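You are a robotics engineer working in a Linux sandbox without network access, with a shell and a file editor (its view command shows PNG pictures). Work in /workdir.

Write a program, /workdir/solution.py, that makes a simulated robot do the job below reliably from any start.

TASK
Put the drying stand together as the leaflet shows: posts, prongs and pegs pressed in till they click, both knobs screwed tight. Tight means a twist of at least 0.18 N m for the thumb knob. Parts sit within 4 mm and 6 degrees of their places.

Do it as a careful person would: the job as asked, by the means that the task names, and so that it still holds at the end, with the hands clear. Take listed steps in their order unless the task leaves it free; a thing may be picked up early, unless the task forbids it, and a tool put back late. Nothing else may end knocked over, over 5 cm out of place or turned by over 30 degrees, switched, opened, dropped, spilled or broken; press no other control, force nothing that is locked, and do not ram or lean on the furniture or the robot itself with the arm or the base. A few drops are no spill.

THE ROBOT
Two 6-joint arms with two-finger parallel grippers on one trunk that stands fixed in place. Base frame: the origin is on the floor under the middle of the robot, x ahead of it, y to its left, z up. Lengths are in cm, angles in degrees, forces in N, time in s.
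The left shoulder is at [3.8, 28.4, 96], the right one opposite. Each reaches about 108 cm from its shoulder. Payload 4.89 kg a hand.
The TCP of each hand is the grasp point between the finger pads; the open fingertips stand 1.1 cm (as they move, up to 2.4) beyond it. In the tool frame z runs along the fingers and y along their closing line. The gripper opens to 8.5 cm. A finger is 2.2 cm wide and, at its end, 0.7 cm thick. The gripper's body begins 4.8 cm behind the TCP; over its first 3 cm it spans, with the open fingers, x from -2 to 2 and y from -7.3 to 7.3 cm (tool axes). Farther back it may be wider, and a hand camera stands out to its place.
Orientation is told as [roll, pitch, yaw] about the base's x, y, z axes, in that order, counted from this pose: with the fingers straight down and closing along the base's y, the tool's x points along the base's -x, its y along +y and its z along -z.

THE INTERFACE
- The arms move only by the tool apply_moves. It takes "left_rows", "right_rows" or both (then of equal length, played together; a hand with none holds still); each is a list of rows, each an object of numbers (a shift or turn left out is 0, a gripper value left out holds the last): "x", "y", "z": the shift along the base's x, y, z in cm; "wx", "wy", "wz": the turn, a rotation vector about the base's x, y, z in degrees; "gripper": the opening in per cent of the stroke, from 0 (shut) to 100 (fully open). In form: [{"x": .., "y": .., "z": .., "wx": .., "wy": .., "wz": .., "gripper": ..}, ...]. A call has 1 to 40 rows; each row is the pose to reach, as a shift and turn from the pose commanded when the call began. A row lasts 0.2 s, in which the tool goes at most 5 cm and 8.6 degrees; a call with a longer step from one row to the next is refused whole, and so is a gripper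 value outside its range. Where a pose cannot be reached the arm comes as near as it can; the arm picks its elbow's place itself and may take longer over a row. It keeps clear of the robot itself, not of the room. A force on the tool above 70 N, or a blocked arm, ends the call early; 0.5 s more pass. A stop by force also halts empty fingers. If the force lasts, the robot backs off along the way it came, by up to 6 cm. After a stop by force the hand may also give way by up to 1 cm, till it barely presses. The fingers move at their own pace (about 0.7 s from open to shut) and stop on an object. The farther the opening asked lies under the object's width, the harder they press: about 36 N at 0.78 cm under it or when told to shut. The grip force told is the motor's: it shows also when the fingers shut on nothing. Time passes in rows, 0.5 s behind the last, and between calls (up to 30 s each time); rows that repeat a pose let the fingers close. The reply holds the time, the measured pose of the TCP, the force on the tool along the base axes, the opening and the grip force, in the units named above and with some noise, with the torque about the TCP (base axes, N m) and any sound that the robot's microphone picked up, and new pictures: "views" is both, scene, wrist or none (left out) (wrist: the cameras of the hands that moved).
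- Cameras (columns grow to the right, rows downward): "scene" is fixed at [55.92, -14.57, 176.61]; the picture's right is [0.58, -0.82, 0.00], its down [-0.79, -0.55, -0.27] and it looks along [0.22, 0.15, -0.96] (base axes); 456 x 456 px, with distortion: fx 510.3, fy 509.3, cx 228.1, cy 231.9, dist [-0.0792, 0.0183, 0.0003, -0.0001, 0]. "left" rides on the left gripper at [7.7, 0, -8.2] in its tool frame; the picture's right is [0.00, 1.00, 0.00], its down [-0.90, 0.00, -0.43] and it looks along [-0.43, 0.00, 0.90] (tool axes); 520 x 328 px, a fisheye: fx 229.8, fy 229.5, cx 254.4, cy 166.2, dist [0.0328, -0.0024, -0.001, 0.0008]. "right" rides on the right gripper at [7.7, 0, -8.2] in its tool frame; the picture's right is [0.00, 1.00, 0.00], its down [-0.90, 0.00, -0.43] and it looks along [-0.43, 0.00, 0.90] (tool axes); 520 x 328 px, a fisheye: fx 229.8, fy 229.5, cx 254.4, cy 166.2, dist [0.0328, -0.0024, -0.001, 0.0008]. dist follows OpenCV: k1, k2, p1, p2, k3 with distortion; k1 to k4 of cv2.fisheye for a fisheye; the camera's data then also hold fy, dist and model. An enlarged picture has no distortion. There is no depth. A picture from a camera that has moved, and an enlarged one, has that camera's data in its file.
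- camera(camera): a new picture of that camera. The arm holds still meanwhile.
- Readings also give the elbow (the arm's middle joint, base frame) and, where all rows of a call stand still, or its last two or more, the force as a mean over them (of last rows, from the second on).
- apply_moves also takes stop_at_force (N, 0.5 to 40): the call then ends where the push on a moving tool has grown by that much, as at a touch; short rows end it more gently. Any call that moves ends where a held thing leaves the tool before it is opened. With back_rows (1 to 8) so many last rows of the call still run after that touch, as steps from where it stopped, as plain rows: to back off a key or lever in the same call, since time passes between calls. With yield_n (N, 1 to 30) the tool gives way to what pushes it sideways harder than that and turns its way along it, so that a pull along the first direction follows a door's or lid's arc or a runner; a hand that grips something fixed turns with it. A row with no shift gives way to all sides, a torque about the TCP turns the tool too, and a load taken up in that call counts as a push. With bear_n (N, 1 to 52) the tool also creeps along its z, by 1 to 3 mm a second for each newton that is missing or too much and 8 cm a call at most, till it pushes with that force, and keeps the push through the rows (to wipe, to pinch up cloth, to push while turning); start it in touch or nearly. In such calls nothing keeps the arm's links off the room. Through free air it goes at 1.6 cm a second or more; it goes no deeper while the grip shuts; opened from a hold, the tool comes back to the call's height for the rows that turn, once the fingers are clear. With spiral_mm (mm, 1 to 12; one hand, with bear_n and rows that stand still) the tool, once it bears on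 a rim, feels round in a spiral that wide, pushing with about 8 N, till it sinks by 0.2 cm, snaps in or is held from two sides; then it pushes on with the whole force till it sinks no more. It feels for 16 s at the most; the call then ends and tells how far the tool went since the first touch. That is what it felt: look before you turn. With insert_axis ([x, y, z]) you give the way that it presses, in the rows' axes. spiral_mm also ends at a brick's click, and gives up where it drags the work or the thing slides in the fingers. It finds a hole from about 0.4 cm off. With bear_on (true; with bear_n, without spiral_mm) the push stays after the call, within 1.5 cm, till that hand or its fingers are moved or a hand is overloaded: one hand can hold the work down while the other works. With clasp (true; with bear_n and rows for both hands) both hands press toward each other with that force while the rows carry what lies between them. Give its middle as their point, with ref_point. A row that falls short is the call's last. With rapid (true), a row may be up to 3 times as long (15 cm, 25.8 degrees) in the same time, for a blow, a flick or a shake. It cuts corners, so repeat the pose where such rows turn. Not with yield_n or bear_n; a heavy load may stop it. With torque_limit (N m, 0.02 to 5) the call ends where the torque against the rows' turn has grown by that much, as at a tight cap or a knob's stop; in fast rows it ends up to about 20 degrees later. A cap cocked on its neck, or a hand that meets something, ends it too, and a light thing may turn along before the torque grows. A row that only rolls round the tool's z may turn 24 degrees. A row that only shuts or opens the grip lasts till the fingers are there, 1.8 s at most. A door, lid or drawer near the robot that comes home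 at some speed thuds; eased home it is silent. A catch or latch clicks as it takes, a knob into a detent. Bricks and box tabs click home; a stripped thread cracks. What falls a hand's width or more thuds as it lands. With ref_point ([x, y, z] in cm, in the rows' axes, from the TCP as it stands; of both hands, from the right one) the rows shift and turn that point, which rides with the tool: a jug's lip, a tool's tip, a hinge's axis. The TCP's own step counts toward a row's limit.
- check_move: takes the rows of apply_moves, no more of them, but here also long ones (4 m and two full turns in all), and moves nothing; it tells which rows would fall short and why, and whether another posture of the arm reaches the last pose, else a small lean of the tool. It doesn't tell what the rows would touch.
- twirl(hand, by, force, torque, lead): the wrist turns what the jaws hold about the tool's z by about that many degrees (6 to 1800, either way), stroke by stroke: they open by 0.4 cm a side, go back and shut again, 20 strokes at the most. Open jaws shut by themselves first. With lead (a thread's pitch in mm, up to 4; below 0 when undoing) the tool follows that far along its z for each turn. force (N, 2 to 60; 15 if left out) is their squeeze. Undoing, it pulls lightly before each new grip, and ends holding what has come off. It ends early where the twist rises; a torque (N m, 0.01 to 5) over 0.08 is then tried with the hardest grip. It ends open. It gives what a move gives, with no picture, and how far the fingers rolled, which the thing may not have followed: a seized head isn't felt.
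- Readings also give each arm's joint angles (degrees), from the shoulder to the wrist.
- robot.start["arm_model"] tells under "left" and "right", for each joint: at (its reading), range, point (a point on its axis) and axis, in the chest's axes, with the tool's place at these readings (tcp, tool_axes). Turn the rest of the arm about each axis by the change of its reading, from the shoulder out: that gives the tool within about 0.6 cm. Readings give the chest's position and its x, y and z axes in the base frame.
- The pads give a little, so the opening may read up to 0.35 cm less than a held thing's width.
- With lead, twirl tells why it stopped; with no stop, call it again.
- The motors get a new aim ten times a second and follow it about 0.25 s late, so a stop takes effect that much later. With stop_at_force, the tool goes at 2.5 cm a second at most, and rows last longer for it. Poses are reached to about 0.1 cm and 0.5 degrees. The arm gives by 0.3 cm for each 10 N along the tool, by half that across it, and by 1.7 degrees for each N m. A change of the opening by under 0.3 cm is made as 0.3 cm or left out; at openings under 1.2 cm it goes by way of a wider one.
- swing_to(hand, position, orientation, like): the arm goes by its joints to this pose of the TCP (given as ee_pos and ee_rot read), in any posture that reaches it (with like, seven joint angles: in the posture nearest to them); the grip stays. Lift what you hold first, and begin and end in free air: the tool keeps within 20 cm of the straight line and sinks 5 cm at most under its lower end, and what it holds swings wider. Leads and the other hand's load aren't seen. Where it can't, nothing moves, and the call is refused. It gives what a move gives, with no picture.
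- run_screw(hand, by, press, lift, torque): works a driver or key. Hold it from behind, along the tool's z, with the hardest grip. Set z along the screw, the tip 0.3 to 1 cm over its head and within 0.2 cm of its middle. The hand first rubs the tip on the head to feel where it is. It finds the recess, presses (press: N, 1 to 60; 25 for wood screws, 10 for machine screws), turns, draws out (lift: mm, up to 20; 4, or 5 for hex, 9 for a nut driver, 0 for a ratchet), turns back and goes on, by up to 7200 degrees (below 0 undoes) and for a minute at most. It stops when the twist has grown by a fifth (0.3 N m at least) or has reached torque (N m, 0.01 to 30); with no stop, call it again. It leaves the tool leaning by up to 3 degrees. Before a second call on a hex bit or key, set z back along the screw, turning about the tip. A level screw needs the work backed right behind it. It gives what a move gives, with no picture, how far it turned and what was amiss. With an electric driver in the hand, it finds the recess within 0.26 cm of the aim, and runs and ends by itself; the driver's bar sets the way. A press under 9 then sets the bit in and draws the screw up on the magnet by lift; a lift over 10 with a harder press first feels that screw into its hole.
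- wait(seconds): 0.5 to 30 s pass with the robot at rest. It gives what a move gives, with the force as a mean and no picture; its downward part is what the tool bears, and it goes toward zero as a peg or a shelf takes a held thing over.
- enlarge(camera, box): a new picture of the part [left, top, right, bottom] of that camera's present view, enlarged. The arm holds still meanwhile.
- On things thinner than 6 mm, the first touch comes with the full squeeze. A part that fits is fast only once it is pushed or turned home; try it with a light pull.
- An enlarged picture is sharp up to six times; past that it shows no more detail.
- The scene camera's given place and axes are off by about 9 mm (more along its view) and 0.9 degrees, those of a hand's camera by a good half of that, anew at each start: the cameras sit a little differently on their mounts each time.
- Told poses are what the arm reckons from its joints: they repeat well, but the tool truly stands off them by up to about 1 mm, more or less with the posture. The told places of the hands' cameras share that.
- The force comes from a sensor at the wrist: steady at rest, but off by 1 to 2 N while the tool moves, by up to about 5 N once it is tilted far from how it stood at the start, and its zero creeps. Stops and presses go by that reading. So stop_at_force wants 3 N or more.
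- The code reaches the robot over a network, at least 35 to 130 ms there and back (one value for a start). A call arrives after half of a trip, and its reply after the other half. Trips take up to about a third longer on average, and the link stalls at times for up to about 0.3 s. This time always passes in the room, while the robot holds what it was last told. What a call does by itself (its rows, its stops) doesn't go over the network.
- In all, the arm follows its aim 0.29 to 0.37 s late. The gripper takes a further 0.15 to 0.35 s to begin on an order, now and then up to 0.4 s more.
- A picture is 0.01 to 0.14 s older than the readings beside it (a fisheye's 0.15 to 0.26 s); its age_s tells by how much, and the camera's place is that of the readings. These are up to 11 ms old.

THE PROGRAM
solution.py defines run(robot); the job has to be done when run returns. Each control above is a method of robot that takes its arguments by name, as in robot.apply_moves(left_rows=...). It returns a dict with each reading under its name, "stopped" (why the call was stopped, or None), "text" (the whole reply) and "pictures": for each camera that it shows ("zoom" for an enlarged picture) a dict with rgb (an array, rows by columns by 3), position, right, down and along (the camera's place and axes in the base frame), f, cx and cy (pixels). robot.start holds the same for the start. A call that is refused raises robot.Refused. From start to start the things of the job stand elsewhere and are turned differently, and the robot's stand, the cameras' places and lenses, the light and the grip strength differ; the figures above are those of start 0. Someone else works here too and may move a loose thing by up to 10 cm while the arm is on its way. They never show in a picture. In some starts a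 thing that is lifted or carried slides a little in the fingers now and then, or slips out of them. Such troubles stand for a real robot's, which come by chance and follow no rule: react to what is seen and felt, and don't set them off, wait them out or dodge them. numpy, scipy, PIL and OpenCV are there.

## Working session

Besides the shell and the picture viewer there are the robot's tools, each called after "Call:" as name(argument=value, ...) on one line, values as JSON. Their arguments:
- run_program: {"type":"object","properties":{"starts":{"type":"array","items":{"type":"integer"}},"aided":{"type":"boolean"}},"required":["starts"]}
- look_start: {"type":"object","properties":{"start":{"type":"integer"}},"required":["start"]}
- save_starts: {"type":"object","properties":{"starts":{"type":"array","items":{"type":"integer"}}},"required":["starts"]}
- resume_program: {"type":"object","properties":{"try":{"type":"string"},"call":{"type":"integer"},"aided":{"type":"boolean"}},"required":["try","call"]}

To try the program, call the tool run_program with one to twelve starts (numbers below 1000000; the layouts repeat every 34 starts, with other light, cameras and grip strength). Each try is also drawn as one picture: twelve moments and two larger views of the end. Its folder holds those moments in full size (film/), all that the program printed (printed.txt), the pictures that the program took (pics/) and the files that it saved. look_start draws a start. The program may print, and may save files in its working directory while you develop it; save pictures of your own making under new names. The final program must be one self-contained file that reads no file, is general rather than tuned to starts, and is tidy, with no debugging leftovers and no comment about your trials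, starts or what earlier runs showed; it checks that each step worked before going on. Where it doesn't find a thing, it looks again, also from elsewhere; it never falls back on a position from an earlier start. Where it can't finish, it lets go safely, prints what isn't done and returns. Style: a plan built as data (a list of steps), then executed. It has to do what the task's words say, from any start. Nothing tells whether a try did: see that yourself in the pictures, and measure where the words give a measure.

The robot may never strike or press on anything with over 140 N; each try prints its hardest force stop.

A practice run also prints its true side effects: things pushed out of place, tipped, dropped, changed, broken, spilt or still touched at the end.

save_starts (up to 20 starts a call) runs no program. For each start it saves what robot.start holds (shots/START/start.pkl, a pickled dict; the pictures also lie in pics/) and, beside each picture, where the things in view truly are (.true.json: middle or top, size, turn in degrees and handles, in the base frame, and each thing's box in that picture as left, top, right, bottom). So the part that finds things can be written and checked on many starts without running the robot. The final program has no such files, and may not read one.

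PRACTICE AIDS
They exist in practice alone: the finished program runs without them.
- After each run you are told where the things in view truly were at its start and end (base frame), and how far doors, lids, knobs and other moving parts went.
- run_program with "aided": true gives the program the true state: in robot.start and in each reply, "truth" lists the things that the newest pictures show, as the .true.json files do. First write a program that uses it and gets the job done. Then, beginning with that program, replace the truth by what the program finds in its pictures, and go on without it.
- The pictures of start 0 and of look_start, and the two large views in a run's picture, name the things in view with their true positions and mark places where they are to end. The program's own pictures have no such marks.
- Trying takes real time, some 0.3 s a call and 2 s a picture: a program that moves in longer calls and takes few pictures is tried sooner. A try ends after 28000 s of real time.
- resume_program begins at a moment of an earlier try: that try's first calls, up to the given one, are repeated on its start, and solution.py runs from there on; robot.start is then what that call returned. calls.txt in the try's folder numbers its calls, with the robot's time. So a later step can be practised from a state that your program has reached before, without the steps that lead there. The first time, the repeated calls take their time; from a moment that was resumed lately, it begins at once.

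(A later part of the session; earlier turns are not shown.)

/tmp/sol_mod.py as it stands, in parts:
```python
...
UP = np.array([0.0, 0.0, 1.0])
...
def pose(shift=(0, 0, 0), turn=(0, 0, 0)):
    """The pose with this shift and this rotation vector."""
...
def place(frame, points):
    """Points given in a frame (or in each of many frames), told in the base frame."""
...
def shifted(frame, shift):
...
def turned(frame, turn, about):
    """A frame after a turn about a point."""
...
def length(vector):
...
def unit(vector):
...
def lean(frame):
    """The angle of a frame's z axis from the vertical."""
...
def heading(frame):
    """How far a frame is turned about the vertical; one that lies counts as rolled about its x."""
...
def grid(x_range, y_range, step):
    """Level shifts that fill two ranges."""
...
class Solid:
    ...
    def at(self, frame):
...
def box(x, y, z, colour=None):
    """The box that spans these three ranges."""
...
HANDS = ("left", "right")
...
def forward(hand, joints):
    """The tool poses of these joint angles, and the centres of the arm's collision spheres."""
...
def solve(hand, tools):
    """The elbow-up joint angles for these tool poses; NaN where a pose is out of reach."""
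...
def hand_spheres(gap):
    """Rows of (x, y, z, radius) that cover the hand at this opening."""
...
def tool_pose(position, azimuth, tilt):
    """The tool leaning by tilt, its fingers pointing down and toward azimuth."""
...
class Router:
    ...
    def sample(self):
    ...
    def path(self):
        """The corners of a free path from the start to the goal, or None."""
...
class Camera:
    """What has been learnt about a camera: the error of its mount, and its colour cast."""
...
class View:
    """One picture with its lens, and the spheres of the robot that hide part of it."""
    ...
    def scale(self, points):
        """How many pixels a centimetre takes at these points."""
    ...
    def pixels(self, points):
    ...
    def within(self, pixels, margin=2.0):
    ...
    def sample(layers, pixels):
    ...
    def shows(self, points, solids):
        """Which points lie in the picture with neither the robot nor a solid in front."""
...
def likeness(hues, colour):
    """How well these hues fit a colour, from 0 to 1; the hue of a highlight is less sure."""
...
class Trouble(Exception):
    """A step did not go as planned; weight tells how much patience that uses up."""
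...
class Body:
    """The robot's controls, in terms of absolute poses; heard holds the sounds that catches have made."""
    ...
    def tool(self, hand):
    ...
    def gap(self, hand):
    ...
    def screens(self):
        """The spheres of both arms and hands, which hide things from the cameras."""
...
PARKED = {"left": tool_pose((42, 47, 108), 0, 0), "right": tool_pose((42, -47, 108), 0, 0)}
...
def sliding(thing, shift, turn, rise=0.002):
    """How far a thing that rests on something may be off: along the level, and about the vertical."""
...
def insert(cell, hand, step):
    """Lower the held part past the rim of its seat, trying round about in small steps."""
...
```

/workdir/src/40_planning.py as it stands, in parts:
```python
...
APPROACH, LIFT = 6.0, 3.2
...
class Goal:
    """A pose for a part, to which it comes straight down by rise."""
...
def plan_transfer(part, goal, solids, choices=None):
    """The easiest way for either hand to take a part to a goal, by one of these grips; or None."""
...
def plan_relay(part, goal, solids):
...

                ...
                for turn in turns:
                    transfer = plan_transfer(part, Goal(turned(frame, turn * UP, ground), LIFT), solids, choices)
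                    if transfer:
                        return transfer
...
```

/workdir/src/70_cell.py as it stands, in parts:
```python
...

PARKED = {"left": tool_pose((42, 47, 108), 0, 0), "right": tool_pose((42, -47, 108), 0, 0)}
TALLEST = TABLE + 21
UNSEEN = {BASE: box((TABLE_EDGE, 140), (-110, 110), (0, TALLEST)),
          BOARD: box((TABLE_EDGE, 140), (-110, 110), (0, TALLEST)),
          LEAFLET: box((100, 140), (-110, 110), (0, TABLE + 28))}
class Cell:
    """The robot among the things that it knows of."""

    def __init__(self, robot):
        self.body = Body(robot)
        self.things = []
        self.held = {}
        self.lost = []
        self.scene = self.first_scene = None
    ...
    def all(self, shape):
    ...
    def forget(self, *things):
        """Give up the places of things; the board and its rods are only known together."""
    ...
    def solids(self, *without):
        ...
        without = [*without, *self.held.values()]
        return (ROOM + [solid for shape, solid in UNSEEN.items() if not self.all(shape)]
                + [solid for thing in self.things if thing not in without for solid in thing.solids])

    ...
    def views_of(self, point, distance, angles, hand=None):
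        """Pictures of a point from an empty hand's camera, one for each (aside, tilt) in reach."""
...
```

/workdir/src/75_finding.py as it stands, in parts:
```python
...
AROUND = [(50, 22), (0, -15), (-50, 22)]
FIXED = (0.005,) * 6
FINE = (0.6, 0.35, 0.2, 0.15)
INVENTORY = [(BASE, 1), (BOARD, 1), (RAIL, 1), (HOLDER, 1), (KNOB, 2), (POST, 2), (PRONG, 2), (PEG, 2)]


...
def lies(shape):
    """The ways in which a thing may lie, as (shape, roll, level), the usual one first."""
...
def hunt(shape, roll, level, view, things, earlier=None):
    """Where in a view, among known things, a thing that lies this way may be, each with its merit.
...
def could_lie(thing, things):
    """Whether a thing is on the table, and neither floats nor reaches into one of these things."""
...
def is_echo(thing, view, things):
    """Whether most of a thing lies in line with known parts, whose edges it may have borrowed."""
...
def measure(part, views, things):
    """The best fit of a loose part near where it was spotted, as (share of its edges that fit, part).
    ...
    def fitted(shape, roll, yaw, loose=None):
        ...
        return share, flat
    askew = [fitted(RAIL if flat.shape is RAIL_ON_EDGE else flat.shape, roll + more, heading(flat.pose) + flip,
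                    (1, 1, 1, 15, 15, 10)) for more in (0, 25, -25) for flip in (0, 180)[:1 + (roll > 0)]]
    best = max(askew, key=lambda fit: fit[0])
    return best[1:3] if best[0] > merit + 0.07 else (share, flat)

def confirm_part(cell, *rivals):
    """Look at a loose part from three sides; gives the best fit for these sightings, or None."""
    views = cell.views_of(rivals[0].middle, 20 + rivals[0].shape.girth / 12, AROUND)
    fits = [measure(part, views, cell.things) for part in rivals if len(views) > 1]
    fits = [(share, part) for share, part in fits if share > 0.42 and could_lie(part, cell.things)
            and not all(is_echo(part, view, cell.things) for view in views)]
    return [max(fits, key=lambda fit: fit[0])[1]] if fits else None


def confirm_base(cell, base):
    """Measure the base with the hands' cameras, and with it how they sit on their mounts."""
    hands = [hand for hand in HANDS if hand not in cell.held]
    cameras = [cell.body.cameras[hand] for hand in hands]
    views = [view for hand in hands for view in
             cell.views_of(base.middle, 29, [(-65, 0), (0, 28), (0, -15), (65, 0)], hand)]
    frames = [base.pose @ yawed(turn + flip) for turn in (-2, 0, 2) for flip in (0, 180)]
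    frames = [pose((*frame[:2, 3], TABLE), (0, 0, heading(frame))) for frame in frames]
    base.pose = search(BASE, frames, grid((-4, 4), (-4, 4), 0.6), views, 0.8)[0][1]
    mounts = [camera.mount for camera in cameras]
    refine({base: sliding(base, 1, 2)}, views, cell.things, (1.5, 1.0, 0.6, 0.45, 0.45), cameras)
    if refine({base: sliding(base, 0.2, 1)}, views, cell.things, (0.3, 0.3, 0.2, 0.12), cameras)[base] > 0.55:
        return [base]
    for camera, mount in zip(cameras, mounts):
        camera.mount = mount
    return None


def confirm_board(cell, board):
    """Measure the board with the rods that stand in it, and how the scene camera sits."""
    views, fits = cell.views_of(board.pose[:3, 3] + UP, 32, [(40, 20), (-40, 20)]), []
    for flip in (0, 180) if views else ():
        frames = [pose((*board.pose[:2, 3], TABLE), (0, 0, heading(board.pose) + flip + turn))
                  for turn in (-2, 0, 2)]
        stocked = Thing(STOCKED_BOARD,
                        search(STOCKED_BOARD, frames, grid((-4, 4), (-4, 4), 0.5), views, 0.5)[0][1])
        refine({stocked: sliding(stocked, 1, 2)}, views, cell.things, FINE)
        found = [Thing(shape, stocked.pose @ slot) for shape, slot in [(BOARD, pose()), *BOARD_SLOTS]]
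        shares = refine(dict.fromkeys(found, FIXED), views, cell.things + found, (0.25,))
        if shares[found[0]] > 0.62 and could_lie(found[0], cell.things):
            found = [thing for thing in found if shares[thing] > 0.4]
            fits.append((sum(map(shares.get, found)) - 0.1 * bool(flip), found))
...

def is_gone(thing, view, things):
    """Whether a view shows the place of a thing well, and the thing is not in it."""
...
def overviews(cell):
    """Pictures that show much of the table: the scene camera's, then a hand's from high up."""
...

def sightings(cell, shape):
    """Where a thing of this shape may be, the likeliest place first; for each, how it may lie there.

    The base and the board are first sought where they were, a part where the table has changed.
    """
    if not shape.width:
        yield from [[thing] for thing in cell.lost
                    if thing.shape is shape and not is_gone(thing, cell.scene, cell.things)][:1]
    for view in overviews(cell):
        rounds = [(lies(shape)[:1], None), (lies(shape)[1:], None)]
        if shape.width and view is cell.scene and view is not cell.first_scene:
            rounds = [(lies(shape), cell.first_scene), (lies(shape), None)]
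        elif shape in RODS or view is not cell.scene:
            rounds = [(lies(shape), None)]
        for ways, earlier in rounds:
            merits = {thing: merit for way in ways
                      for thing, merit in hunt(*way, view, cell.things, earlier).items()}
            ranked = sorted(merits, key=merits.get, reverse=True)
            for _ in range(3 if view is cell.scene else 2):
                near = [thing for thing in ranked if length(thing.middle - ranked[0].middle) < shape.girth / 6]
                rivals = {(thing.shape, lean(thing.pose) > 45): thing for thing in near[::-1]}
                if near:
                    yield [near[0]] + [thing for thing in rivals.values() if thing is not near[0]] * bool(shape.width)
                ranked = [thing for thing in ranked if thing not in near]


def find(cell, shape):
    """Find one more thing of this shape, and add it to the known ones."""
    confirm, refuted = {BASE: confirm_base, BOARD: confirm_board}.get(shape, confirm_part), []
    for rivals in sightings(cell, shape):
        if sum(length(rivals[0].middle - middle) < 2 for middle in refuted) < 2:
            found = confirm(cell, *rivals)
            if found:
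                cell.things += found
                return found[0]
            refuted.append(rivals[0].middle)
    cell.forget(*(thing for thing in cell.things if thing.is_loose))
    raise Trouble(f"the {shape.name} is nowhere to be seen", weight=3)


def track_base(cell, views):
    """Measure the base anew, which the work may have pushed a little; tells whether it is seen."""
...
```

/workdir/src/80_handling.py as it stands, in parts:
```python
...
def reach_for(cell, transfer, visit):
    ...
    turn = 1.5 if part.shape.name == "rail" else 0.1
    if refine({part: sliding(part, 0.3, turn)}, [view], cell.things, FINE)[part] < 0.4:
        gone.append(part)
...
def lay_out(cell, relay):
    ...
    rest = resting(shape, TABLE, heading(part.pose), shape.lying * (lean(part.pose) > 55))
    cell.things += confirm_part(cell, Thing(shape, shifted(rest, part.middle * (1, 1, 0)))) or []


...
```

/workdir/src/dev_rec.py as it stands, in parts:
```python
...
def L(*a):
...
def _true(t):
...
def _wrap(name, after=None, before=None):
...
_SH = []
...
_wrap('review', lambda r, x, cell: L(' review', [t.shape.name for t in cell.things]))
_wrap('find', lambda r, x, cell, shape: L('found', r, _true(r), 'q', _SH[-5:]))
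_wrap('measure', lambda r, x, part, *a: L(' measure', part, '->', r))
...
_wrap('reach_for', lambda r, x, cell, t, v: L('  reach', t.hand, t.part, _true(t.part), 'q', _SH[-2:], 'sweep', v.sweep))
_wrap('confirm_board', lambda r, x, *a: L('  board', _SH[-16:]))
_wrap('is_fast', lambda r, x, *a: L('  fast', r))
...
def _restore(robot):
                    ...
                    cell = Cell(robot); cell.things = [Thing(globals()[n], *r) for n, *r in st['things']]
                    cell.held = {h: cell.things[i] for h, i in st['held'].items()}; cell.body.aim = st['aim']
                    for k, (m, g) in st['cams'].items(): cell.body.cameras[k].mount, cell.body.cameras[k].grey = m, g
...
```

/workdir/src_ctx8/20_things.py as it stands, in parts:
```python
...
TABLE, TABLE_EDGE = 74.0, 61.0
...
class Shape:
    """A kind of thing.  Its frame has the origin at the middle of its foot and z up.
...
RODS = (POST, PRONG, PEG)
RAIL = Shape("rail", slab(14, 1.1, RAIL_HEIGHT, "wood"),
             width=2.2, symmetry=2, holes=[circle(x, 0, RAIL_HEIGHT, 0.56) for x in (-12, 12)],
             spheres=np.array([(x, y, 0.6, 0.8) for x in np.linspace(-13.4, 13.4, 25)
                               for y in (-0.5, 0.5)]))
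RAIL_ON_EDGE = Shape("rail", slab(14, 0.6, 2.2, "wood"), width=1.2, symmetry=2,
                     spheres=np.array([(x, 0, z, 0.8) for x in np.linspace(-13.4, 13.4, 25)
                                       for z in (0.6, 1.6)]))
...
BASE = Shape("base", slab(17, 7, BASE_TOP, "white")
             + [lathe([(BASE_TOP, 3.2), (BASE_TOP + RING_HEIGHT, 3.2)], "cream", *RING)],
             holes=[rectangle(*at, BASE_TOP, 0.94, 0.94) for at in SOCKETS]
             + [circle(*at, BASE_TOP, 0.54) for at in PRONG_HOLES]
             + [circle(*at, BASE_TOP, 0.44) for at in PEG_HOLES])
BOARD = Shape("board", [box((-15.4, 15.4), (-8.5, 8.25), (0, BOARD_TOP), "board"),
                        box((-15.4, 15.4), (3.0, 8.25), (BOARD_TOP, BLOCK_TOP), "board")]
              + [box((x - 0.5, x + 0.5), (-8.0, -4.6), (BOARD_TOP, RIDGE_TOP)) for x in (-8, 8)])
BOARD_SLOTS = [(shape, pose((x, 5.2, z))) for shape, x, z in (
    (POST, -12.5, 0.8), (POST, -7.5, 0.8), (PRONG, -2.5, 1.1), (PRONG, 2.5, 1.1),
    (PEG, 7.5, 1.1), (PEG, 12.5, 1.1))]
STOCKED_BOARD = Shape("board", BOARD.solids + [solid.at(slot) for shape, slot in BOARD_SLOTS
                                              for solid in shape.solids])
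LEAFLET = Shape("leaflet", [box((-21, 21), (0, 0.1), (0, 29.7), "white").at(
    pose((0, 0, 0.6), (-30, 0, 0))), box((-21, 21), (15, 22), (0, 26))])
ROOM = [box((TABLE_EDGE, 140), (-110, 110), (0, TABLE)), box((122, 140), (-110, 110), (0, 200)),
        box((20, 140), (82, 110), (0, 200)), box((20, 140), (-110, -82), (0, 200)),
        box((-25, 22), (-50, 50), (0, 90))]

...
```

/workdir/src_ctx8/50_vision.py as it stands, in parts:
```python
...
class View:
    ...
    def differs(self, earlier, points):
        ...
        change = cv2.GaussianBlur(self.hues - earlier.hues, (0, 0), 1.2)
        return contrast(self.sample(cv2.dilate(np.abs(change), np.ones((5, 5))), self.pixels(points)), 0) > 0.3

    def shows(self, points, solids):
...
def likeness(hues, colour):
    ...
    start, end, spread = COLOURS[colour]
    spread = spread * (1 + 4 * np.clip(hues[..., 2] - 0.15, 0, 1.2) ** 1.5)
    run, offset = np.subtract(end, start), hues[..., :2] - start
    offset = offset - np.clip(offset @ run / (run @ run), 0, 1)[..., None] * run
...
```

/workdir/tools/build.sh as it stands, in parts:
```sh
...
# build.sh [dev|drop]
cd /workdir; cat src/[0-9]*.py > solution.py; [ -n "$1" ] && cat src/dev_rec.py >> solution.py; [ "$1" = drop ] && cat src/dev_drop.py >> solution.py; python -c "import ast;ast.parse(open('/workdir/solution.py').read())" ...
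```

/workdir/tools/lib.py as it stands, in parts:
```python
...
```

```bash
cd /workdir/tools; cat > t52.py <<'EOF'
# hue of wood (rail top) vs brightness over runs
from st import *
import glob
S=load(); D=[]
for d in sorted(glob.glob('/workdir/runs/02[134]_start*')):
    try: b,V=views(S,d); ST=states(d)
    except Exception as e: continue
    for v in V:
        if v.model!='fisheye' and v.cam!='scene': continue
        tr=[o for o in v.truth or [] if o['name'].endswith('rail') and o.get('tilt',0)<3]
        if not tr: continue
        st=[s for s in ST if s['things']]
        if not st: continue
        for k,(m,g) in st[-1]['cams'].items(): b.cameras[k].mount=m.copy()
        o=tr[0]; fr=S.pose(np.array(o['centre'])-.6*S.UP,(0,0,o['yaw']))
        P=S.place(fr,np.c_[np.linspace(-10,10,9),np.zeros(9),np.full(9,1.2)])
        ok=v.shows(P,[])&(v.scale(P)>(7 if v.cam!='scene' else 0))&(S.unit(v.eye-P)[:,2]>.6)
        if ok.sum()<5: continue
        u=v.pixels(P[ok]); rgb=np.median(v.sample(cv2.GaussianBlur(v.rgb.astype(np.float32),(0,0),.6),u),0)
        D.append((int(d.split('start')[1]),v.cam=='scene',*rgb,*v.camera.grey,*np.median(v.sample(v.hues,u),0)))
D=np.array(D); np.save('/workdir/pics/wood.npy',D); print(len(D))
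for lo,hi in ((100,180),(180,200),(200,215),(215,225),(225,235),(235,242),(242,248),(248,253),(253,256)):
    m=(D[:,2]>=lo)&(D[:,2]<hi)&(D[:,2]>D[:,4]+15)
    if m.sum(): print(lo,hi,m.sum(),'RG',np.percentile(D[m,7],[5,50,95]).round(2),'GB',np.percentile(D[m,8],[5,50,95]).round(2),'V',np.percentile(D[m,9],[5,50,95]).round(2),'fit',np.percentile(S.likeness(D[m,7:10],'wood'),[10,50]).round(2))
EOF
time python t52.py
```

```text
bash:  9430 Killed                     python t52.py

real	4m33.271s
user	0m16.284s
sys	1m41.053s
```

```bash
cd /workdir/tools; cat >> rec.py <<'EOF'
def iviews(S,d,keep=lambda i,k,r:True):
    """like views(), but one at a time; yields (body, view)"""
    b=None
    with open(d+'/rec.pkl','rb') as f:
        i=-1
        while True:
            try: n,k,r=pickle.load(f); i+=1
            except Exception: return
            if b is None: b=S.Body(type('R',(),{'start':r})); continue
            if 'left_ee_pos' in r: b.readings=r
            for c,p in r['pictures'].items():
                cam=k.get('camera',c)
                if b.cameras[cam].grey is not None and not keep(i,k,r): continue
                p['rgb']=cv2.imdecode(p['rgb'],1); v=S.View(p,b.cameras[cam],b.screens()); v.rgb=p['rgb']; v.cam=cam; v.index=i; v.truth=r.get('truth'); v.tools={h:b.tool(h) for h in S.HANDS}; v.gaps={h:b.gap(h) for h in S.HANDS}
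                yield b,v
EOF
python - <<'EOF'
s=open('t52.py').read()
s=s.replace("""    try: b,V=views(S,d); ST=states(d)
    except Exception as e: continue
    for v in V:""","""    try: ST=states(d)
    except Exception as e: continue
    for b,v in iviews(S,d,lambda i,k,r:i<330):""")
open('t52.py','w').write(s)
EOF
time python t52.py
```

```text
861
100 180 27 RG [0.19 0.23 0.26] GB [0.27 0.33 0.36] V [-0.53 -0.27 -0.11] fit [0.75 0.93]
180 200 67 RG [0.16 0.21 0.24] GB [0.23 0.32 0.38] V [-0.14  0.01  0.12] fit [0.83 0.96]
200 215 158 RG [0.13 0.2  0.25] GB [0.21 0.3  0.36] V [0.06 0.2  0.31] fit [0.72 0.93]
215 225 163 RG [0.09 0.19 0.27] GB [0.17 0.29 0.38] V [0.21 0.34 0.49] fit [0.53 0.92]
225 235 189 RG [0.06 0.18 0.28] GB [0.17 0.27 0.39] V [0.29 0.45 0.66] fit [0.48 0.93]
235 242 100 RG [0.03 0.22 0.35] GB [0.13 0.29 0.38] V [0.37 0.55 0.8 ] fit [0.16 0.87]
242 248 67 RG [0.06 0.25 0.42] GB [0.19 0.32 0.43] V [0.5  0.61 0.86] fit [0.16 0.81]
248 253 40 RG [0.1  0.3  0.39] GB [0.22 0.33 0.46] V [0.58 0.7  0.97] fit [0.33 0.74]
253 256 45 RG [-0.02  0.25  0.42] GB [0.29 0.39 0.6 ] V [0.61 0.83 1.18] fit [0.26 0.72]
real	0m29.878s
user	0m27.760s
sys	0m1.624s
```

```bash
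cd /workdir/tools; cat > t53.py <<'EOF'
import numpy as np
D=np.load('/workdir/pics/wood.npy'); D=D[D[:,2]>D[:,4]+15]
rgb=D[:,2:5]; g=D[:,5:7]
print('grey',np.percentile(g,[5,50,95],axis=0).round(2).tolist())
m=rgb[:,0]>232; print(np.corrcoef(D[m,7],g[m,0])[0,1],np.corrcoef(D[m,8],g[m,1])[0,1])
for g0 in ((0,0),tuple(np.median(g,0))):
 for p in (0,.5,.7,.85,1):
  for W in (264,275,290):
    c=g-g0; gains=np.c_[c[:,0],0*c[:,0],-c[:,1]]; gains-=gains.mean(1,keepdims=True)
    x=np.minimum(rgb/np.exp(p*.75*gains),W-9); L=np.log(-np.log(1-x/W)+.015)
    h=np.c_[L[:,0]-L[:,1],L[:,1]-L[:,2]]-(1-p)*c-g0
    print(np.round(g0,2),p,W,' | '.join('%s %s'%(np.median(h[k],0).round(2),h[k].std(0).round(3)) for k in (rgb[:,0]<215,(rgb[:,0]>=215)&(rgb[:,0]<238),rgb[:,0]>=238)))
 break
EOF
python t53.py
```

```text
grey [[-0.01, 0.04], [0.08, 0.13], [0.16, 0.19]]
0.2793934472656004 -0.10463577292418637
[0 0] 0 264 [0.21 0.31] [0.039 0.049] | [0.19 0.29] [0.072 0.072] | [0.26 0.33] [0.117 0.093]
[0 0] 0 275 [0.19 0.3 ] [0.038 0.049] | [0.16 0.26] [0.065 0.071] | [0.19 0.29] [0.096 0.086]
[0 0] 0 290 [0.18 0.28] [0.037 0.049] | [0.14 0.24] [0.059 0.071] | [0.14 0.26] [0.081 0.081]
[0 0] 0.5 264 [0.19 0.3 ] [0.043 0.052] | [0.14 0.26] [0.075 0.082] | [0.15 0.29] [0.111 0.101]
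[0 0] 0.5 275 [0.17 0.29] [0.042 0.052] | [0.13 0.25] [0.068 0.08 ] | [0.12 0.26] [0.093 0.094]
[0 0] 0.5 290 [0.16 0.28] [0.041 0.052] | [0.11 0.23] [0.062 0.077] | [0.09 0.23] [0.08  0.089]
[0 0] 0.7 264 [0.18 0.3 ] [0.045 0.054] | [0.13 0.26] [0.078 0.087] | [0.11 0.28] [0.112 0.107]
[0 0] 0.7 275 [0.17 0.29] [0.044 0.054] | [0.11 0.24] [0.071 0.084] | [0.09 0.25] [0.095 0.1  ]
[0 0] 0.7 290 [0.16 0.28] [0.043 0.053] | [0.1  0.22] [0.064 0.08 ] | [0.08 0.22] [0.081 0.093]
[0 0] 0.85 264 [0.17 0.3 ] [0.047 0.056] | [0.12 0.25] [0.08  0.092] | [0.09 0.26] [0.114 0.114]
[0 0] 0.85 275 [0.16 0.29] [0.046 0.055] | [0.1  0.23] [0.073 0.087] | [0.08 0.24] [0.096 0.104]
[0 0] 0.85 290 [0.15 0.28] [0.044 0.055] | [0.09 0.22] [0.066 0.083] | [0.06 0.21] [0.082 0.096]
[0 0] 1 264 [0.17 0.3 ] [0.049 0.057] | [0.11 0.24] [0.083 0.096] | [0.07 0.25] [0.116 0.121]
[0 0] 1 275 [0.16 0.29] [0.047 0.056] | [0.1  0.23] [0.075 0.091] | [0.06 0.23] [0.097 0.109]
[0 0] 1 290 [0.15 0.28] [0.045 0.056] | [0.09 0.21] [0.068 0.086] | [0.05 0.2 ] [0.083 0.1  ]
```

```bash
cd /workdir; cat > /tmp/e2.py <<'EOF'
import sys; sys.path.insert(0,'/workdir/tools')
from ed import *
sub('50_vision.py','''    spread = spread * (1 + 4 * np.clip(hues[..., 2] - 0.15, 0, 1.2) ** 1.5)
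''','''    glare = hues[..., 2] + 1.5 * np.maximum(hues[..., 0] - 0.15, 0)
    spread = spread * (1 + 4 * np.clip(glare - 0.15, 0, 1.2) ** 1.5)
''')
EOF
python /tmp/e2.py; tools/build.sh >/dev/null; cd tools; cat > t54.py <<'EOF'
from st import *
S=load()
for r,n in ((120,137),(123,110)):
    d='/workdir/runs/024_start%d'%r; st=[s for s in states(d) if s['n']<=n-3][-1]; T=things_of(S,st)
    V=[]
    for b,v in iviews(S,d,lambda i,k,r:n<=i<n+28):
        if n<=v.index<n+28 and v.cam!='scene': V.append(v)
        if v.index>n+28: break
    for k,(m,g) in st['cams'].items(): b.cameras[k].mount=m.copy()
    t=[t for t in T if t.shape is S.RAIL][0]
    print(r,[(v.index,round(S.refine({t:S.sliding(t,.3,1.5)},[v],T,S.FINE)[t],2)) for v in V[:1]+V[-4:]])
EOF
python t54.py; cat > t55.py <<'EOF'
import re,glob,collections,numpy as np
Tr=collections.defaultdict(list); Fa=collections.defaultdict(list)
for f in glob.glob('/workdir/runs/024_start*/log.txt'):
    L=open(f).read().split('\n'); found={}
    for l in L:
        m=re.match(r'(\d+) t\d+ found (\w+)\(([-\d.]+),([-\d.]+).*? T\[([-\d.]+), ([-\d.]+)',l)
        if m: found[m[1]]=np.hypot(float(m[3])-float(m[5]),float(m[4])-float(m[6]))<1.6
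    best={}
    for l in L:
        m=re.match(r'(\d+) t\d+  measure (\w+)\(.*-> \[([\d.]+)',l)
        if m: best[m[1],m[2]]=max(best.get((m[1],m[2]),0),float(m[3]))
    for (n,k),s in best.items(): (Tr if found.get(n) else Fa)[k].append(s)
for k in set(Tr)|set(Fa): print(k,'true',sorted(Tr[k]),'\n   false',sorted(Fa[k])[-12:])
EOF
python t55.py
```

```text
120 [(137, np.float64(0.58)), (156, np.float64(0.64)), (158, np.float64(0.62)), (161, np.float64(0.65)), (164, np.float64(0.52))]
123 [(110, np.float64(0.64)), (131, np.float64(0.77)), (133, np.float64(0.66)), (135, np.float64(0.47)), (137, np.float64(0.71))]
knob true [0.53, 0.56, 0.61, 0.65, 0.66, 0.67, 0.68, 0.7, 0.72, 0.74, 0.75, 0.76, 0.79, 0.79, 0.84, 0.84] 
   false [0.76]
holder true [0.57, 0.62, 0.64, 0.66, 0.67, 0.71, 0.71] 
   false [0.43, 0.43, 0.43, 0.44, 0.44, 0.45, 0.46, 0.48, 0.49, 0.49, 0.51, 0.67]
rail true [0.48, 0.49, 0.63, 0.66, 0.67, 0.67, 0.68, 0.73, 0.74, 0.77, 0.83] 
   false [0.13, 0.14, 0.23, 0.5, 0.68]
```

```bash
cd /workdir; cat > /tmp/e3.py <<'EOF'
import sys; sys.path.insert(0,'/workdir/tools')
from ed import *
f='75_finding.py'
between(f,'def confirm_part(','def is_gone(','''def confirm_part(cell, *rivals):
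    """Look at a loose part from three sides; gives the best fit for these sightings, as (share, [part])."""
    views = cell.views_of(rivals[0].middle, 20 + rivals[0].shape.girth / 12, AROUND)
    fits = [measure(part, views, cell.things) for part in rivals if len(views) > 1]
    fits = [(share, [part]) for share, part in fits
            if could_lie(part, cell.things) and not all(is_echo(part, view, cell.things) for view in views)]
    return max(fits, key=lambda fit: fit[0], default=NO_FIT)


def confirm_base(cell, base):
    """Measure the base with the hands' cameras, and with it how they sit on their mounts."""
    cell.wall = max(NEAREST_WALL, base.pose[1, 3] + ELBOW_ROOM)
    hands = [hand for hand in HANDS if hand not in cell.held]
    cameras = [cell.body.cameras[hand] for hand in hands]
    views = [view for hand in hands for view in
             cell.views_of(base.middle, 29, [(-65, 0), (0, 28), (0, -15), (65, 0)], hand)]
    frames = [pose((*base.pose[:2, 3], TABLE), (0, 0, heading(base.pose) + flip + turn))
              for turn in (-2, 0, 2) for flip in (0, 180)]
    mounts = [camera.mount for camera in cameras]
    if views:
        base.pose = search(BASE, frames, grid((-5, 5), (-5, 5), 0.6), views, 0.8)[0][1]
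        refine({base: sliding(base, 1, 2)}, views, cell.things, (1.5, 1.0, 0.6, 0.45, 0.45), cameras)
        loose = {base: sliding(base, 0.2, 1)}
        share = refine(loose, views, cell.things, (0.3, 0.3, 0.2, 0.12), cameras)[base]
        if share > SURE:
            return share, [base]
    for camera, mount in zip(cameras, mounts):
        camera.mount = mount
    return NO_FIT


def confirm_board(cell, board):
    """Measure the board, either way round, with the rods that stand in it."""
    views, fits = cell.views_of(board.pose[:3, 3] + UP, 32, [(40, 20), (-40, 20)]), []
    for flip in (0, 180) if views else ():
        frames = [pose((*board.pose[:2, 3], TABLE), (0, 0, heading(board.pose) + flip + turn))
                  for turn in (-2, 0, 2)]
        stocked = Thing(STOCKED_BOARD,
                        search(STOCKED_BOARD, frames, grid((-4, 4), (-4, 4), 0.5), views, 0.5)[0][1])
        refine({stocked: sliding(stocked, 1, 2)}, views, cell.things, FINE)
        bare, *rods = [Thing(shape, stocked.pose @ slot) for shape, slot in [(BOARD, pose()), *BOARD_SLOTS]]
        shares = refine(dict.fromkeys([bare, *rods], FIXED), views, [*cell.things, bare, *rods], (0.25,))
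        rods = [rod for rod in rods if shares[rod] > LIKELY]
        if could_lie(bare, cell.things):
            fits.append((shares[bare] - 0.05 * (1 + bool(flip)) + 0.1 * len(rods), [bare, *rods]))
    return max(fits, key=lambda fit: fit[0], default=NO_FIT)


def align_scene(cell):
    """Learn how the scene camera sits, from the things that the hands' cameras have measured."""
    view, camera = cell.scene, cell.body.cameras["scene"]
    for base in cell.all(BASE):
        score, seen = search(BASE, [base.pose], grid((-7, 7), (-7, 7), 0.4), [view], 0.8)[0]
        if score > 0.3:
            turn = np.cross(unit(seen[:3, 3] - view.eye), unit(base.pose[:3, 3] - view.eye))
            camera.mount = camera.mount + np.r_[0, 0, 0, np.degrees(turn @ view.told[:3, :3])]
            known = [thing for thing in cell.things if thing.shape in (BASE, BOARD, *RODS)]
            refine(dict.fromkeys(known, FIXED), [view], cell.things, (1.5, 1.2, 0.7, 0.4, 0.2), [camera])


''')
between(f,'def sightings(','def track_base(','''def sightings(cell, shape):
    """Where a thing of this shape may be, the likeliest place first; for each, how it may lie there.

    The base and the board are first sought where they were, a part where the table has changed.
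    """
    if not shape.width:
        yield from [[thing] for thing in cell.lost
                    if thing.shape is shape and not is_gone(thing, cell.scene, cell.things)][:1]
    ways = lies(shape)
    for view in overviews(cell):
        is_later = shape.width and view is cell.scene and view is not cell.first_scene
        for earlier, some in itertools.product([cell.first_scene, None] if is_later else [None],
                                               [ways] if shape in RODS else [ways[:1], ways[1:]]):
            merits = {thing: merit for way in some
                      for thing, merit in hunt(*way, view, cell.things, earlier).items()}
            ranked = sorted(merits, key=merits.get, reverse=True)
            for _ in range((2 if view is cell.scene else 1) + (shape in RODS)):
                near = [thing for thing in ranked
                        if length(thing.middle - ranked[0].middle) < shape.girth / 6]
                ranked = [thing for thing in ranked if thing not in near]
                kinds = [(thing.shape, lean(thing.pose) > 45) for thing in near]
                if near:
                    yield [near[kinds.index(kind)] for kind in dict.fromkeys(kinds)]


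def best_sighting(cell, shape):
    """Look closely at one sighting after another, till a fit is sure or no better one turns up."""
    confirm = {BASE: confirm_base, BOARD: confirm_board}.get(shape, confirm_part)
    best, seen = NO_FIT, []
    for rivals in sightings(cell, shape):
        if sum(length(rivals[0].middle - middle) < 2 for middle in seen) < 2:
            best = max(best, confirm(cell, *rivals), key=lambda fit: fit[0])
            if best[0] > max(LIKELY, SURE - 0.025 * len(seen)):
                break
            seen.append(rivals[0].middle)
    return best


def find(cell, shape):
    """Find one more thing of this shape, and add it to the known ones."""
    share, found = best_sighting(cell, shape)
    if share < LIKELY:
        cell.forget(*(thing for thing in cell.things if thing.is_loose))
        raise Trouble(f"the {shape.name} is nowhere to be seen", weight=3)
    cell.things += found
    if not shape.width:
        align_scene(cell)


''')
sub(f,'''FINE = (0.6, 0.35, 0.2, 0.15)
''','''FINE = (0.6, 0.35, 0.2, 0.15)
LIKELY, SURE, NO_FIT = 0.42, 0.55, (0.0, [])
''')
sub(f,'''    askew = [fitted(RAIL if flat.shape is RAIL_ON_EDGE else flat.shape, roll + more, heading(flat.pose) + flip,
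                    (1, 1, 1, 15, 15, 10)) for more in (0, 25, -25) for flip in (0, 180)[:1 + (roll > 0)]]
''','''    kind = RAIL if flat.shape is RAIL_ON_EDGE else flat.shape
    askew = [fitted(kind, roll + more, heading(flat.pose) + flip, (1, 1, 1, 15, 15, 10))
             for more in (0, 25, -25) for flip in (0, 180)[:1 + (roll > 0)]]
''')
sub('80_handling.py','''    cell.things += confirm_part(cell, Thing(shape, shifted(rest, part.middle * (1, 1, 0)))) or []
''','''    share, found = confirm_part(cell, Thing(shape, shifted(rest, part.middle * (1, 1, 0))))
    if share > LIKELY:
        cell.things += found
''')
sub('80_handling.py','cell.things, FINE)[part] < 0.4:','cell.things, FINE)[part] < 0.33:')
sub('70_cell.py','''PARKED = {"left": tool_pose((42, 47, 108), 0, 0), "right": tool_pose((42, -47, 108), 0, 0)}
''','''PARKED = {"left": tool_pose((42, 36, 108), 0, 0), "right": tool_pose((42, -47, 108), 0, 0)}
NEAREST_WALL, ELBOW_ROOM = 62.0, 49.0
''')
sub('70_cell.py','''    """The robot among the things that it knows of."""
''','''    """The robot among the things that it knows of.

    The arms keep to the right of wall, which lies at most ELBOW_ROOM to the left of the base.
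    """
''')
sub('70_cell.py','''        self.held = {}
''','''        self.wall = NEAREST_WALL
        self.held = {}
''')
sub('70_cell.py','''        return (ROOM + [solid for shape, solid in UNSEEN.items() if not self.all(shape)]
''','''        return (ROOM + [box((-25, 140), (self.wall, 140), (0, 200))]
                + [solid for shape, solid in UNSEEN.items() if not self.all(shape)]
''')
sub('20_things.py','''        box((20, 140), (82, 110), (0, 200)), box((20, 140), (-110, -82), (0, 200)),
        box((-25, 22), (-50, 50), (0, 90))]''','''        box((20, 140), (-110, -82), (0, 200)), box((-25, 22), (-50, 50), (0, 90))]''')
between('20_things.py','LEAFLET = ','ROOM = ','''LEAFLET = Shape("leaflet", [solid.at(pose((0, 0, 0.6), (-30, 0, 0))) for solid in (
    box((-21, 21), (0, 0.1), (0, 29.7), "white"), box((-19, 19), (0.2, 6), (2, 27)))]
                + [box((-21, 21), (15, 22), (0, 26))])
''')
sub('40_planning.py','''                    transfer = plan_transfer(part, Goal(turned(frame, turn * UP, ground), LIFT), solids, choices)
''','''                    down = Goal(turned(frame, turn * UP, ground), LIFT)
                    transfer = plan_transfer(part, down, solids, choices)
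''')
sub('50_vision.py','''        return contrast(self.sample(cv2.dilate(np.abs(change), np.ones((5, 5))), self.pixels(points)), 0) > 0.3
''','''        change = cv2.dilate(np.abs(change), np.ones((5, 5)))
        return contrast(self.sample(change, self.pixels(points)), 0) > 0.3
''')
sub('dev_rec.py',"_wrap('find', lambda r, x, cell, shape: L('found', r, _true(r), 'q', _SH[-5:]))","_wrap('best_sighting', lambda r, x, cell, shape: r[1] and L('found', r[1][0], _true(r[1][0]), 'q', r[0], len(r[1])))\n_wrap('align_scene', lambda r, x, cell: L('  scene', cell.body.cameras['scene'].mount, _SH[-8 if cell.all(BOARD) else -1:]))")
sub('dev_rec.py',"_wrap('confirm_board', lambda r, x, *a: L('  board', _SH[-16:]))","_wrap('confirm_board', lambda r, x, *a: L('  board', r[0], _SH[-16:]))")
sub('dev_rec.py',"cell.body.aim = st['aim']","cell.body.aim = st['aim']; cell.wall = max([62] + [b.pose[1, 3] + 49 for b in cell.all(BASE)])")
EOF
python /tmp/e3.py; tools/build.sh; grep -h -B3 "measure knob.*\[0.76\|measure rail.*\[0.68" runs/024*/log.txt | grep -v "more\|plan" | cut -c1-150 | head -20; cat tools/lib.py | head -40; ls shots | tr '\n' ' '
```

```text
2338 solution.py
32 t98 found rail(76.18,-16.54,75.80 y89.8 t0.0) T[76.2, -16.5, 76.4] z75.8 y-90 t0 q [0.63 0.22 0.65 0.65 0.65]
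38 t112  measure holder(81.42,-6.72,74.77 y0.1 t0.1) -> [0.71 holder(81.36,-6.57,74.80 y10.3 t0.0)]
38 t112 found holder(81.36,-6.57,74.80 y10.3 t0.0) T[81.3, -6.5, 79.2] z74.8 y180 t0 q [0.23 0.23 0.22 0.18 0.71]
44 t123  measure knob(65.57,-12.72,74.79 y-0.1 t0.0) -> [0.76 knob(65.61,-12.75,74.00 y6.1 t0.0)]
--
134 t306   load a [0.89 0.94 0.93] dfoot [0.08 0.14 0.04] rot [0.02 0.01 -0.33] rail(68.72,-8.63,77.20 y94.5 t0.3) T[68.6, -8.7, 78.2] z77.1 y-86 t90 
137 t310   load a [0.77 0.90 0.90] dfoot [0.02 0.07 0.10] rot [0.01 0.11 -0.43] rail(67.21,-5.94,77.87 y90.3 t42.1) T[67.9, -6.0, 78.7] z77.4 y-90 t48
140 t319   down 4.00 -> -0.35 lat [0.01 -0.02] F [2.70 2.40 0.90]
150 t336  measure rail(68.01,-6.02,74.00 y90.2 t0.0) -> [0.68 rail(68.77,-5.92,74.00 y89.9 t0.0)]
--
324 t744   load a [0.84 0.84] dfoot [0.02 0.13 -0.02] rot [0.01 0.00 0.03] knob(82.54,-6.61,79.60 y-41.8 t89.9) T[81.9, -7.6, 79.4] z77.4 y-41 t90 gap
327 t750   load a [0.27 0.40] dfoot [-0.07 0.06 -0.34] rot [-0.02 0.02 0.02] knob(68.13,0.01,77.94 y-0.0 t0.2) T[68.3, 0.0, 78.8] z77.7 y53 t0 gap 3.0
330 t759   down 4.00 -> -0.10 lat [-0.01 -0.05] F [0.38 1.15 6.38]
339 t774  measure knob(67.99,-0.05,74.00 y-0.0 t0.0) -> [0.76 knob(68.26,0.19,74.00 y7.9 t0.0)]
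--
22 t49 found base(83.40,23.52,74.00 y-88.7 t0.0) T[83.4, 23.4, 76.1] z74.0 y-89 t0 q [0.34 0.84 0.24 0.81 0.80]
26 t72   board [0.16 0.54 0.04 0.07 0.01 0.04 0.00 0.02 0.86 0.68 0.90 0.94 0.93 0.94 0.90 0.89]
26 t72 found board(82.61,-11.38,74.00 y-89.9 t0.0) T[82.5, -11.5, 75.3] z74.0 y-90 t0 q [0.94 0.93 0.94 0.90 0.89]
32 t97  measure rail(76.42,-11.08,75.43 y90.2 t0.3) -> [0.68 rail(76.24,-11.38,75.80 y90.1 t0.0)]
import glob,sys,os
sys.path.insert(0,'/workdir/tools')
def source(upto=99):
    return ''.join(open(f).read() for f in sorted(glob.glob('/workdir/src/[0-9]*.py')) if int(os.path.basename(f)[:2])<=upto)
def load(upto=99):
    import types
    src=source(upto); open('/tmp/sol_mod.py','w').write(src)
    m=types.ModuleType('sol'); sys.modules['sol']=m; exec(compile(src,'/tmp/sol_mod.py','exec'),m.__dict__); return m
0 1 10 11 12 13 14 15 16 17 18 19 2 20 21 22 23 3 4 5 6 68 69 7 70 71 72 73 74 75 76 77 78 79 8 80 81 82 83 84 85 86 87 9 
```

```bash
cd /workdir/tools; cat > t56.py <<'EOF'
# align_scene bench on recorded first scenes, with extra mount errors
from st import *
import glob,time
S=load(); rng=np.random.default_rng(0)
for d in sorted(glob.glob('/workdir/runs/02[134]_start*')):
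    for b,v in iviews(S,d):
        if v.cam=='scene': break
    tr={o['name'].split()[-1]:o for o in v.truth}
    o=tr['base']; base=S.Thing(S.BASE,S.pose((*o['centre'][:2],74),(0,0,o['yaw'])))
    post=[o for o in v.truth if o['name'].endswith('post')]; c=np.mean([p['centre'] for p in post],0)
    bp=S.pose((c[0]-5.2,c[1]-10,74),(0,0,-90)); B=[S.Thing(s,bp@sl) for s,sl in [(S.BOARD,S.pose()),*S.BOARD_SLOTS]]
    out=[]
    for k in range(2):
        cam=b.cameras['scene']; cam.mount=k*rng.normal(size=6)*(.5,.5,.7,.8,.8,.6)
        cell=type('C',(),{})(); cell.scene=v; cell.body=b; cell.things=[base]; cell.all=lambda s:[base]
        sc=S.search(S.BASE,[base.pose],S.grid((-7,7),(-7,7),.4),[v],.8)[0][0]
        S.align_scene(cell); p1=v.pixels(B[0].middle); cell.things=[base]+B; S.align_scene(cell)
        sh=S.refine(dict.fromkeys(cell.things,S.FIXED),[v],cell.things,(.2,))
        out.append('%.2f %.1fpx %.2f %.2f %.2f'%(sc,S.length(p1-v.pixels(B[0].middle)),sh[base],sh[B[0]],np.mean([sh[t] for t in B[1:]])))
    print(d[-12:],' | '.join(out))
EOF
time python t56.py
```

```text
s/021_start1 0.75 0.9px 0.84 0.73 0.93 | 0.78 0.9px 0.85 0.73 0.93
/021_start10 0.74 1.0px 0.78 0.58 0.93 | 0.75 1.0px 0.78 0.59 0.93
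/021_start12 0.71 0.6px 0.85 0.62 0.85 | 0.72 0.6px 0.85 0.62 0.85
/021_start13 0.77 0.3px 0.79 0.77 0.88 | 0.72 0.3px 0.79 0.77 0.88
/021_start15 0.74 0.6px 0.91 0.74 0.92 | 0.71 0.6px 0.91 0.74 0.92
s/021_start2 0.77 0.5px 0.90 0.64 0.93 | 0.78 0.5px 0.90 0.64 0.93
s/021_start3 0.78 0.6px 0.87 0.72 0.94 | 0.78 0.6px 0.87 0.71 0.94
s/021_start4 0.77 1.2px 0.80 0.72 0.86 | 0.75 1.2px 0.80 0.72 0.87
s/021_start5 0.74 0.5px 0.87 0.60 0.93 | 0.72 0.5px 0.87 0.60 0.92
s/021_start6 0.77 1.5px 0.82 0.63 0.88 | 0.72 1.5px 0.82 0.64 0.87
s/021_start7 0.72 1.2px 0.82 0.67 0.88 | 0.73 1.2px 0.82 0.68 0.88
s/021_start9 0.74 0.6px 0.73 0.69 0.88 | 0.73 0.6px 0.73 0.69 0.88
/023_start68 0.75 1.0px 0.79 0.66 0.89 | 0.72 0.9px 0.79 0.66 0.89
/023_start73 0.72 0.3px 0.80 0.67 0.95 | 0.74 0.3px 0.80 0.67 0.95
/023_start75 0.78 1.1px 0.80 0.70 0.93 | 0.79 1.1px 0.80 0.70 0.94
/023_start76 0.76 0.6px 0.71 0.71 0.93 | 0.73 0.6px 0.71 0.71 0.93
/023_start78 0.72 0.8px 0.81 0.45 0.78 | 0.74 0.8px 0.81 0.45 0.78
/023_start79 0.57 0.4px 0.86 0.74 0.89 | 0.59 0.4px 0.86 0.74 0.89
/023_start82 0.77 1.0px 0.78 0.70 0.93 | 0.76 1.0px 0.78 0.70 0.93
/023_start84 0.78 1.3px 0.81 0.76 0.94 | 0.74 1.3px 0.82 0.76 0.94
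/023_start86 0.75 0.3px 0.85 0.57 0.92 | 0.74 0.3px 0.85 0.58 0.92
/023_start87 0.74 0.6px 0.87 0.52 0.90 | 0.73 0.6px 0.87 0.53 0.90
/023_start89 0.75 0.2px 0.91 0.59 0.92 | 0.77 0.2px 0.91 0.59 0.92
/023_start91 0.78 0.4px 0.82 0.72 0.94 | 0.73 0.4px 0.80 0.72 0.94
024_start103 0.78 1.1px 0.84 0.67 0.94 | 0.78 1.1px 0.84 0.67 0.94
024_start112 0.80 1.3px 0.90 0.70 0.94 | 0.80 1.3px 0.90 0.70 0.94
024_start113 0.77 0.3px 0.88 0.66 0.94 | 0.78 0.3px 0.88 0.66 0.94
024_start115 0.75 0.7px 0.78 0.87 0.90 | 0.75 0.7px 0.80 0.87 0.90
024_start116 0.82 0.9px 0.88 0.73 0.91 | 0.85 0.9px 0.88 0.73 0.91
024_start118 0.79 1.0px 0.81 0.76 0.94 | 0.77 1.0px 0.82 0.76 0.94
024_start120 0.76 1.1px 0.78 0.68 0.87 | 0.75 1.1px 0.78 0.66 0.87
024_start121 0.72 0.8px 0.68 0.69 0.88 | 0.68 0.8px 0.68 0.69 0.88
024_start122 0.76 0.5px 0.85 0.65 0.89 | 0.73 0.5px 0.85 0.66 0.89
024_start123 0.75 0.6px 0.91 0.72 0.94 | 0.75 0.6px 0.91 0.72 0.94
024_start124 0.71 0.7px 0.92 0.53 0.95 | 0.69 0.7px 0.92 0.53 0.95
024_start125 0.74 0.6px 0.85 0.80 0.92 | 0.74 0.6px 0.85 0.80 0.92
real	1m32.859s
user	1m32.847s
sys	0m0.192s
```

```bash
cd /workdir/tools; cat > t57.py <<'EOF'
from st import *
import glob,json
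S=load(); out=[]
for n in list(range(24))+list(range(68,88)):
    st=pickle.load(open('/workdir/shots/%d/start.pkl'%n,'rb')); p=st['pictures']['scene']; r=[]
    for y in (47,36):
        sp=[]
        for h,tool in (('left',S.tool_pose((42,y,108),0,0)),('right',S.PARKED['right'])):
            o=S.hand_spheres(3)[:-2]; sp+=[np.c_[S.place(tool,o[:,:3]),o[:,3]],np.c_[S.forward(h,S.solve(h,tool))[1][0],S.ARM_RADII]]
        v=S.View(p,S.Camera(grey=np.zeros(2)),np.vstack(sp)); g=S.grid((64,96),(-40,50),2)+75*S.UP
        r.append((v.within(v.pixels(g))&~v.shows(g,[])).mean())
    out.append((n,*np.round(r,2),*np.round(p['position']).astype(int),round(st['left_ee_pos'][1])))
print([o for o in out if o[1] or o[2]]); print(max(o[-1] for o in out))
print(S.forward('left',S.solve('left',S.PARKED['left']))[1][0][:,1].max())
EOF
python t57.py | sed 's/np\.[a-z0-9]*//g' | tr -d '()'
```

```text
[1, 0.0, 0.05, 31, 27, 164, 31, 81, 0.12, 0.13, 18, 51, 189, 31]
37
49.94450705058395
```

```bash
cd /workdir; sed -i 's/tool_pose((42, 36, 108), 0, 0)/tool_pose((42, 40, 108), 0, 0)/' src/70_cell.py; tools/build.sh dev
```

```text
2436 solution.py
```

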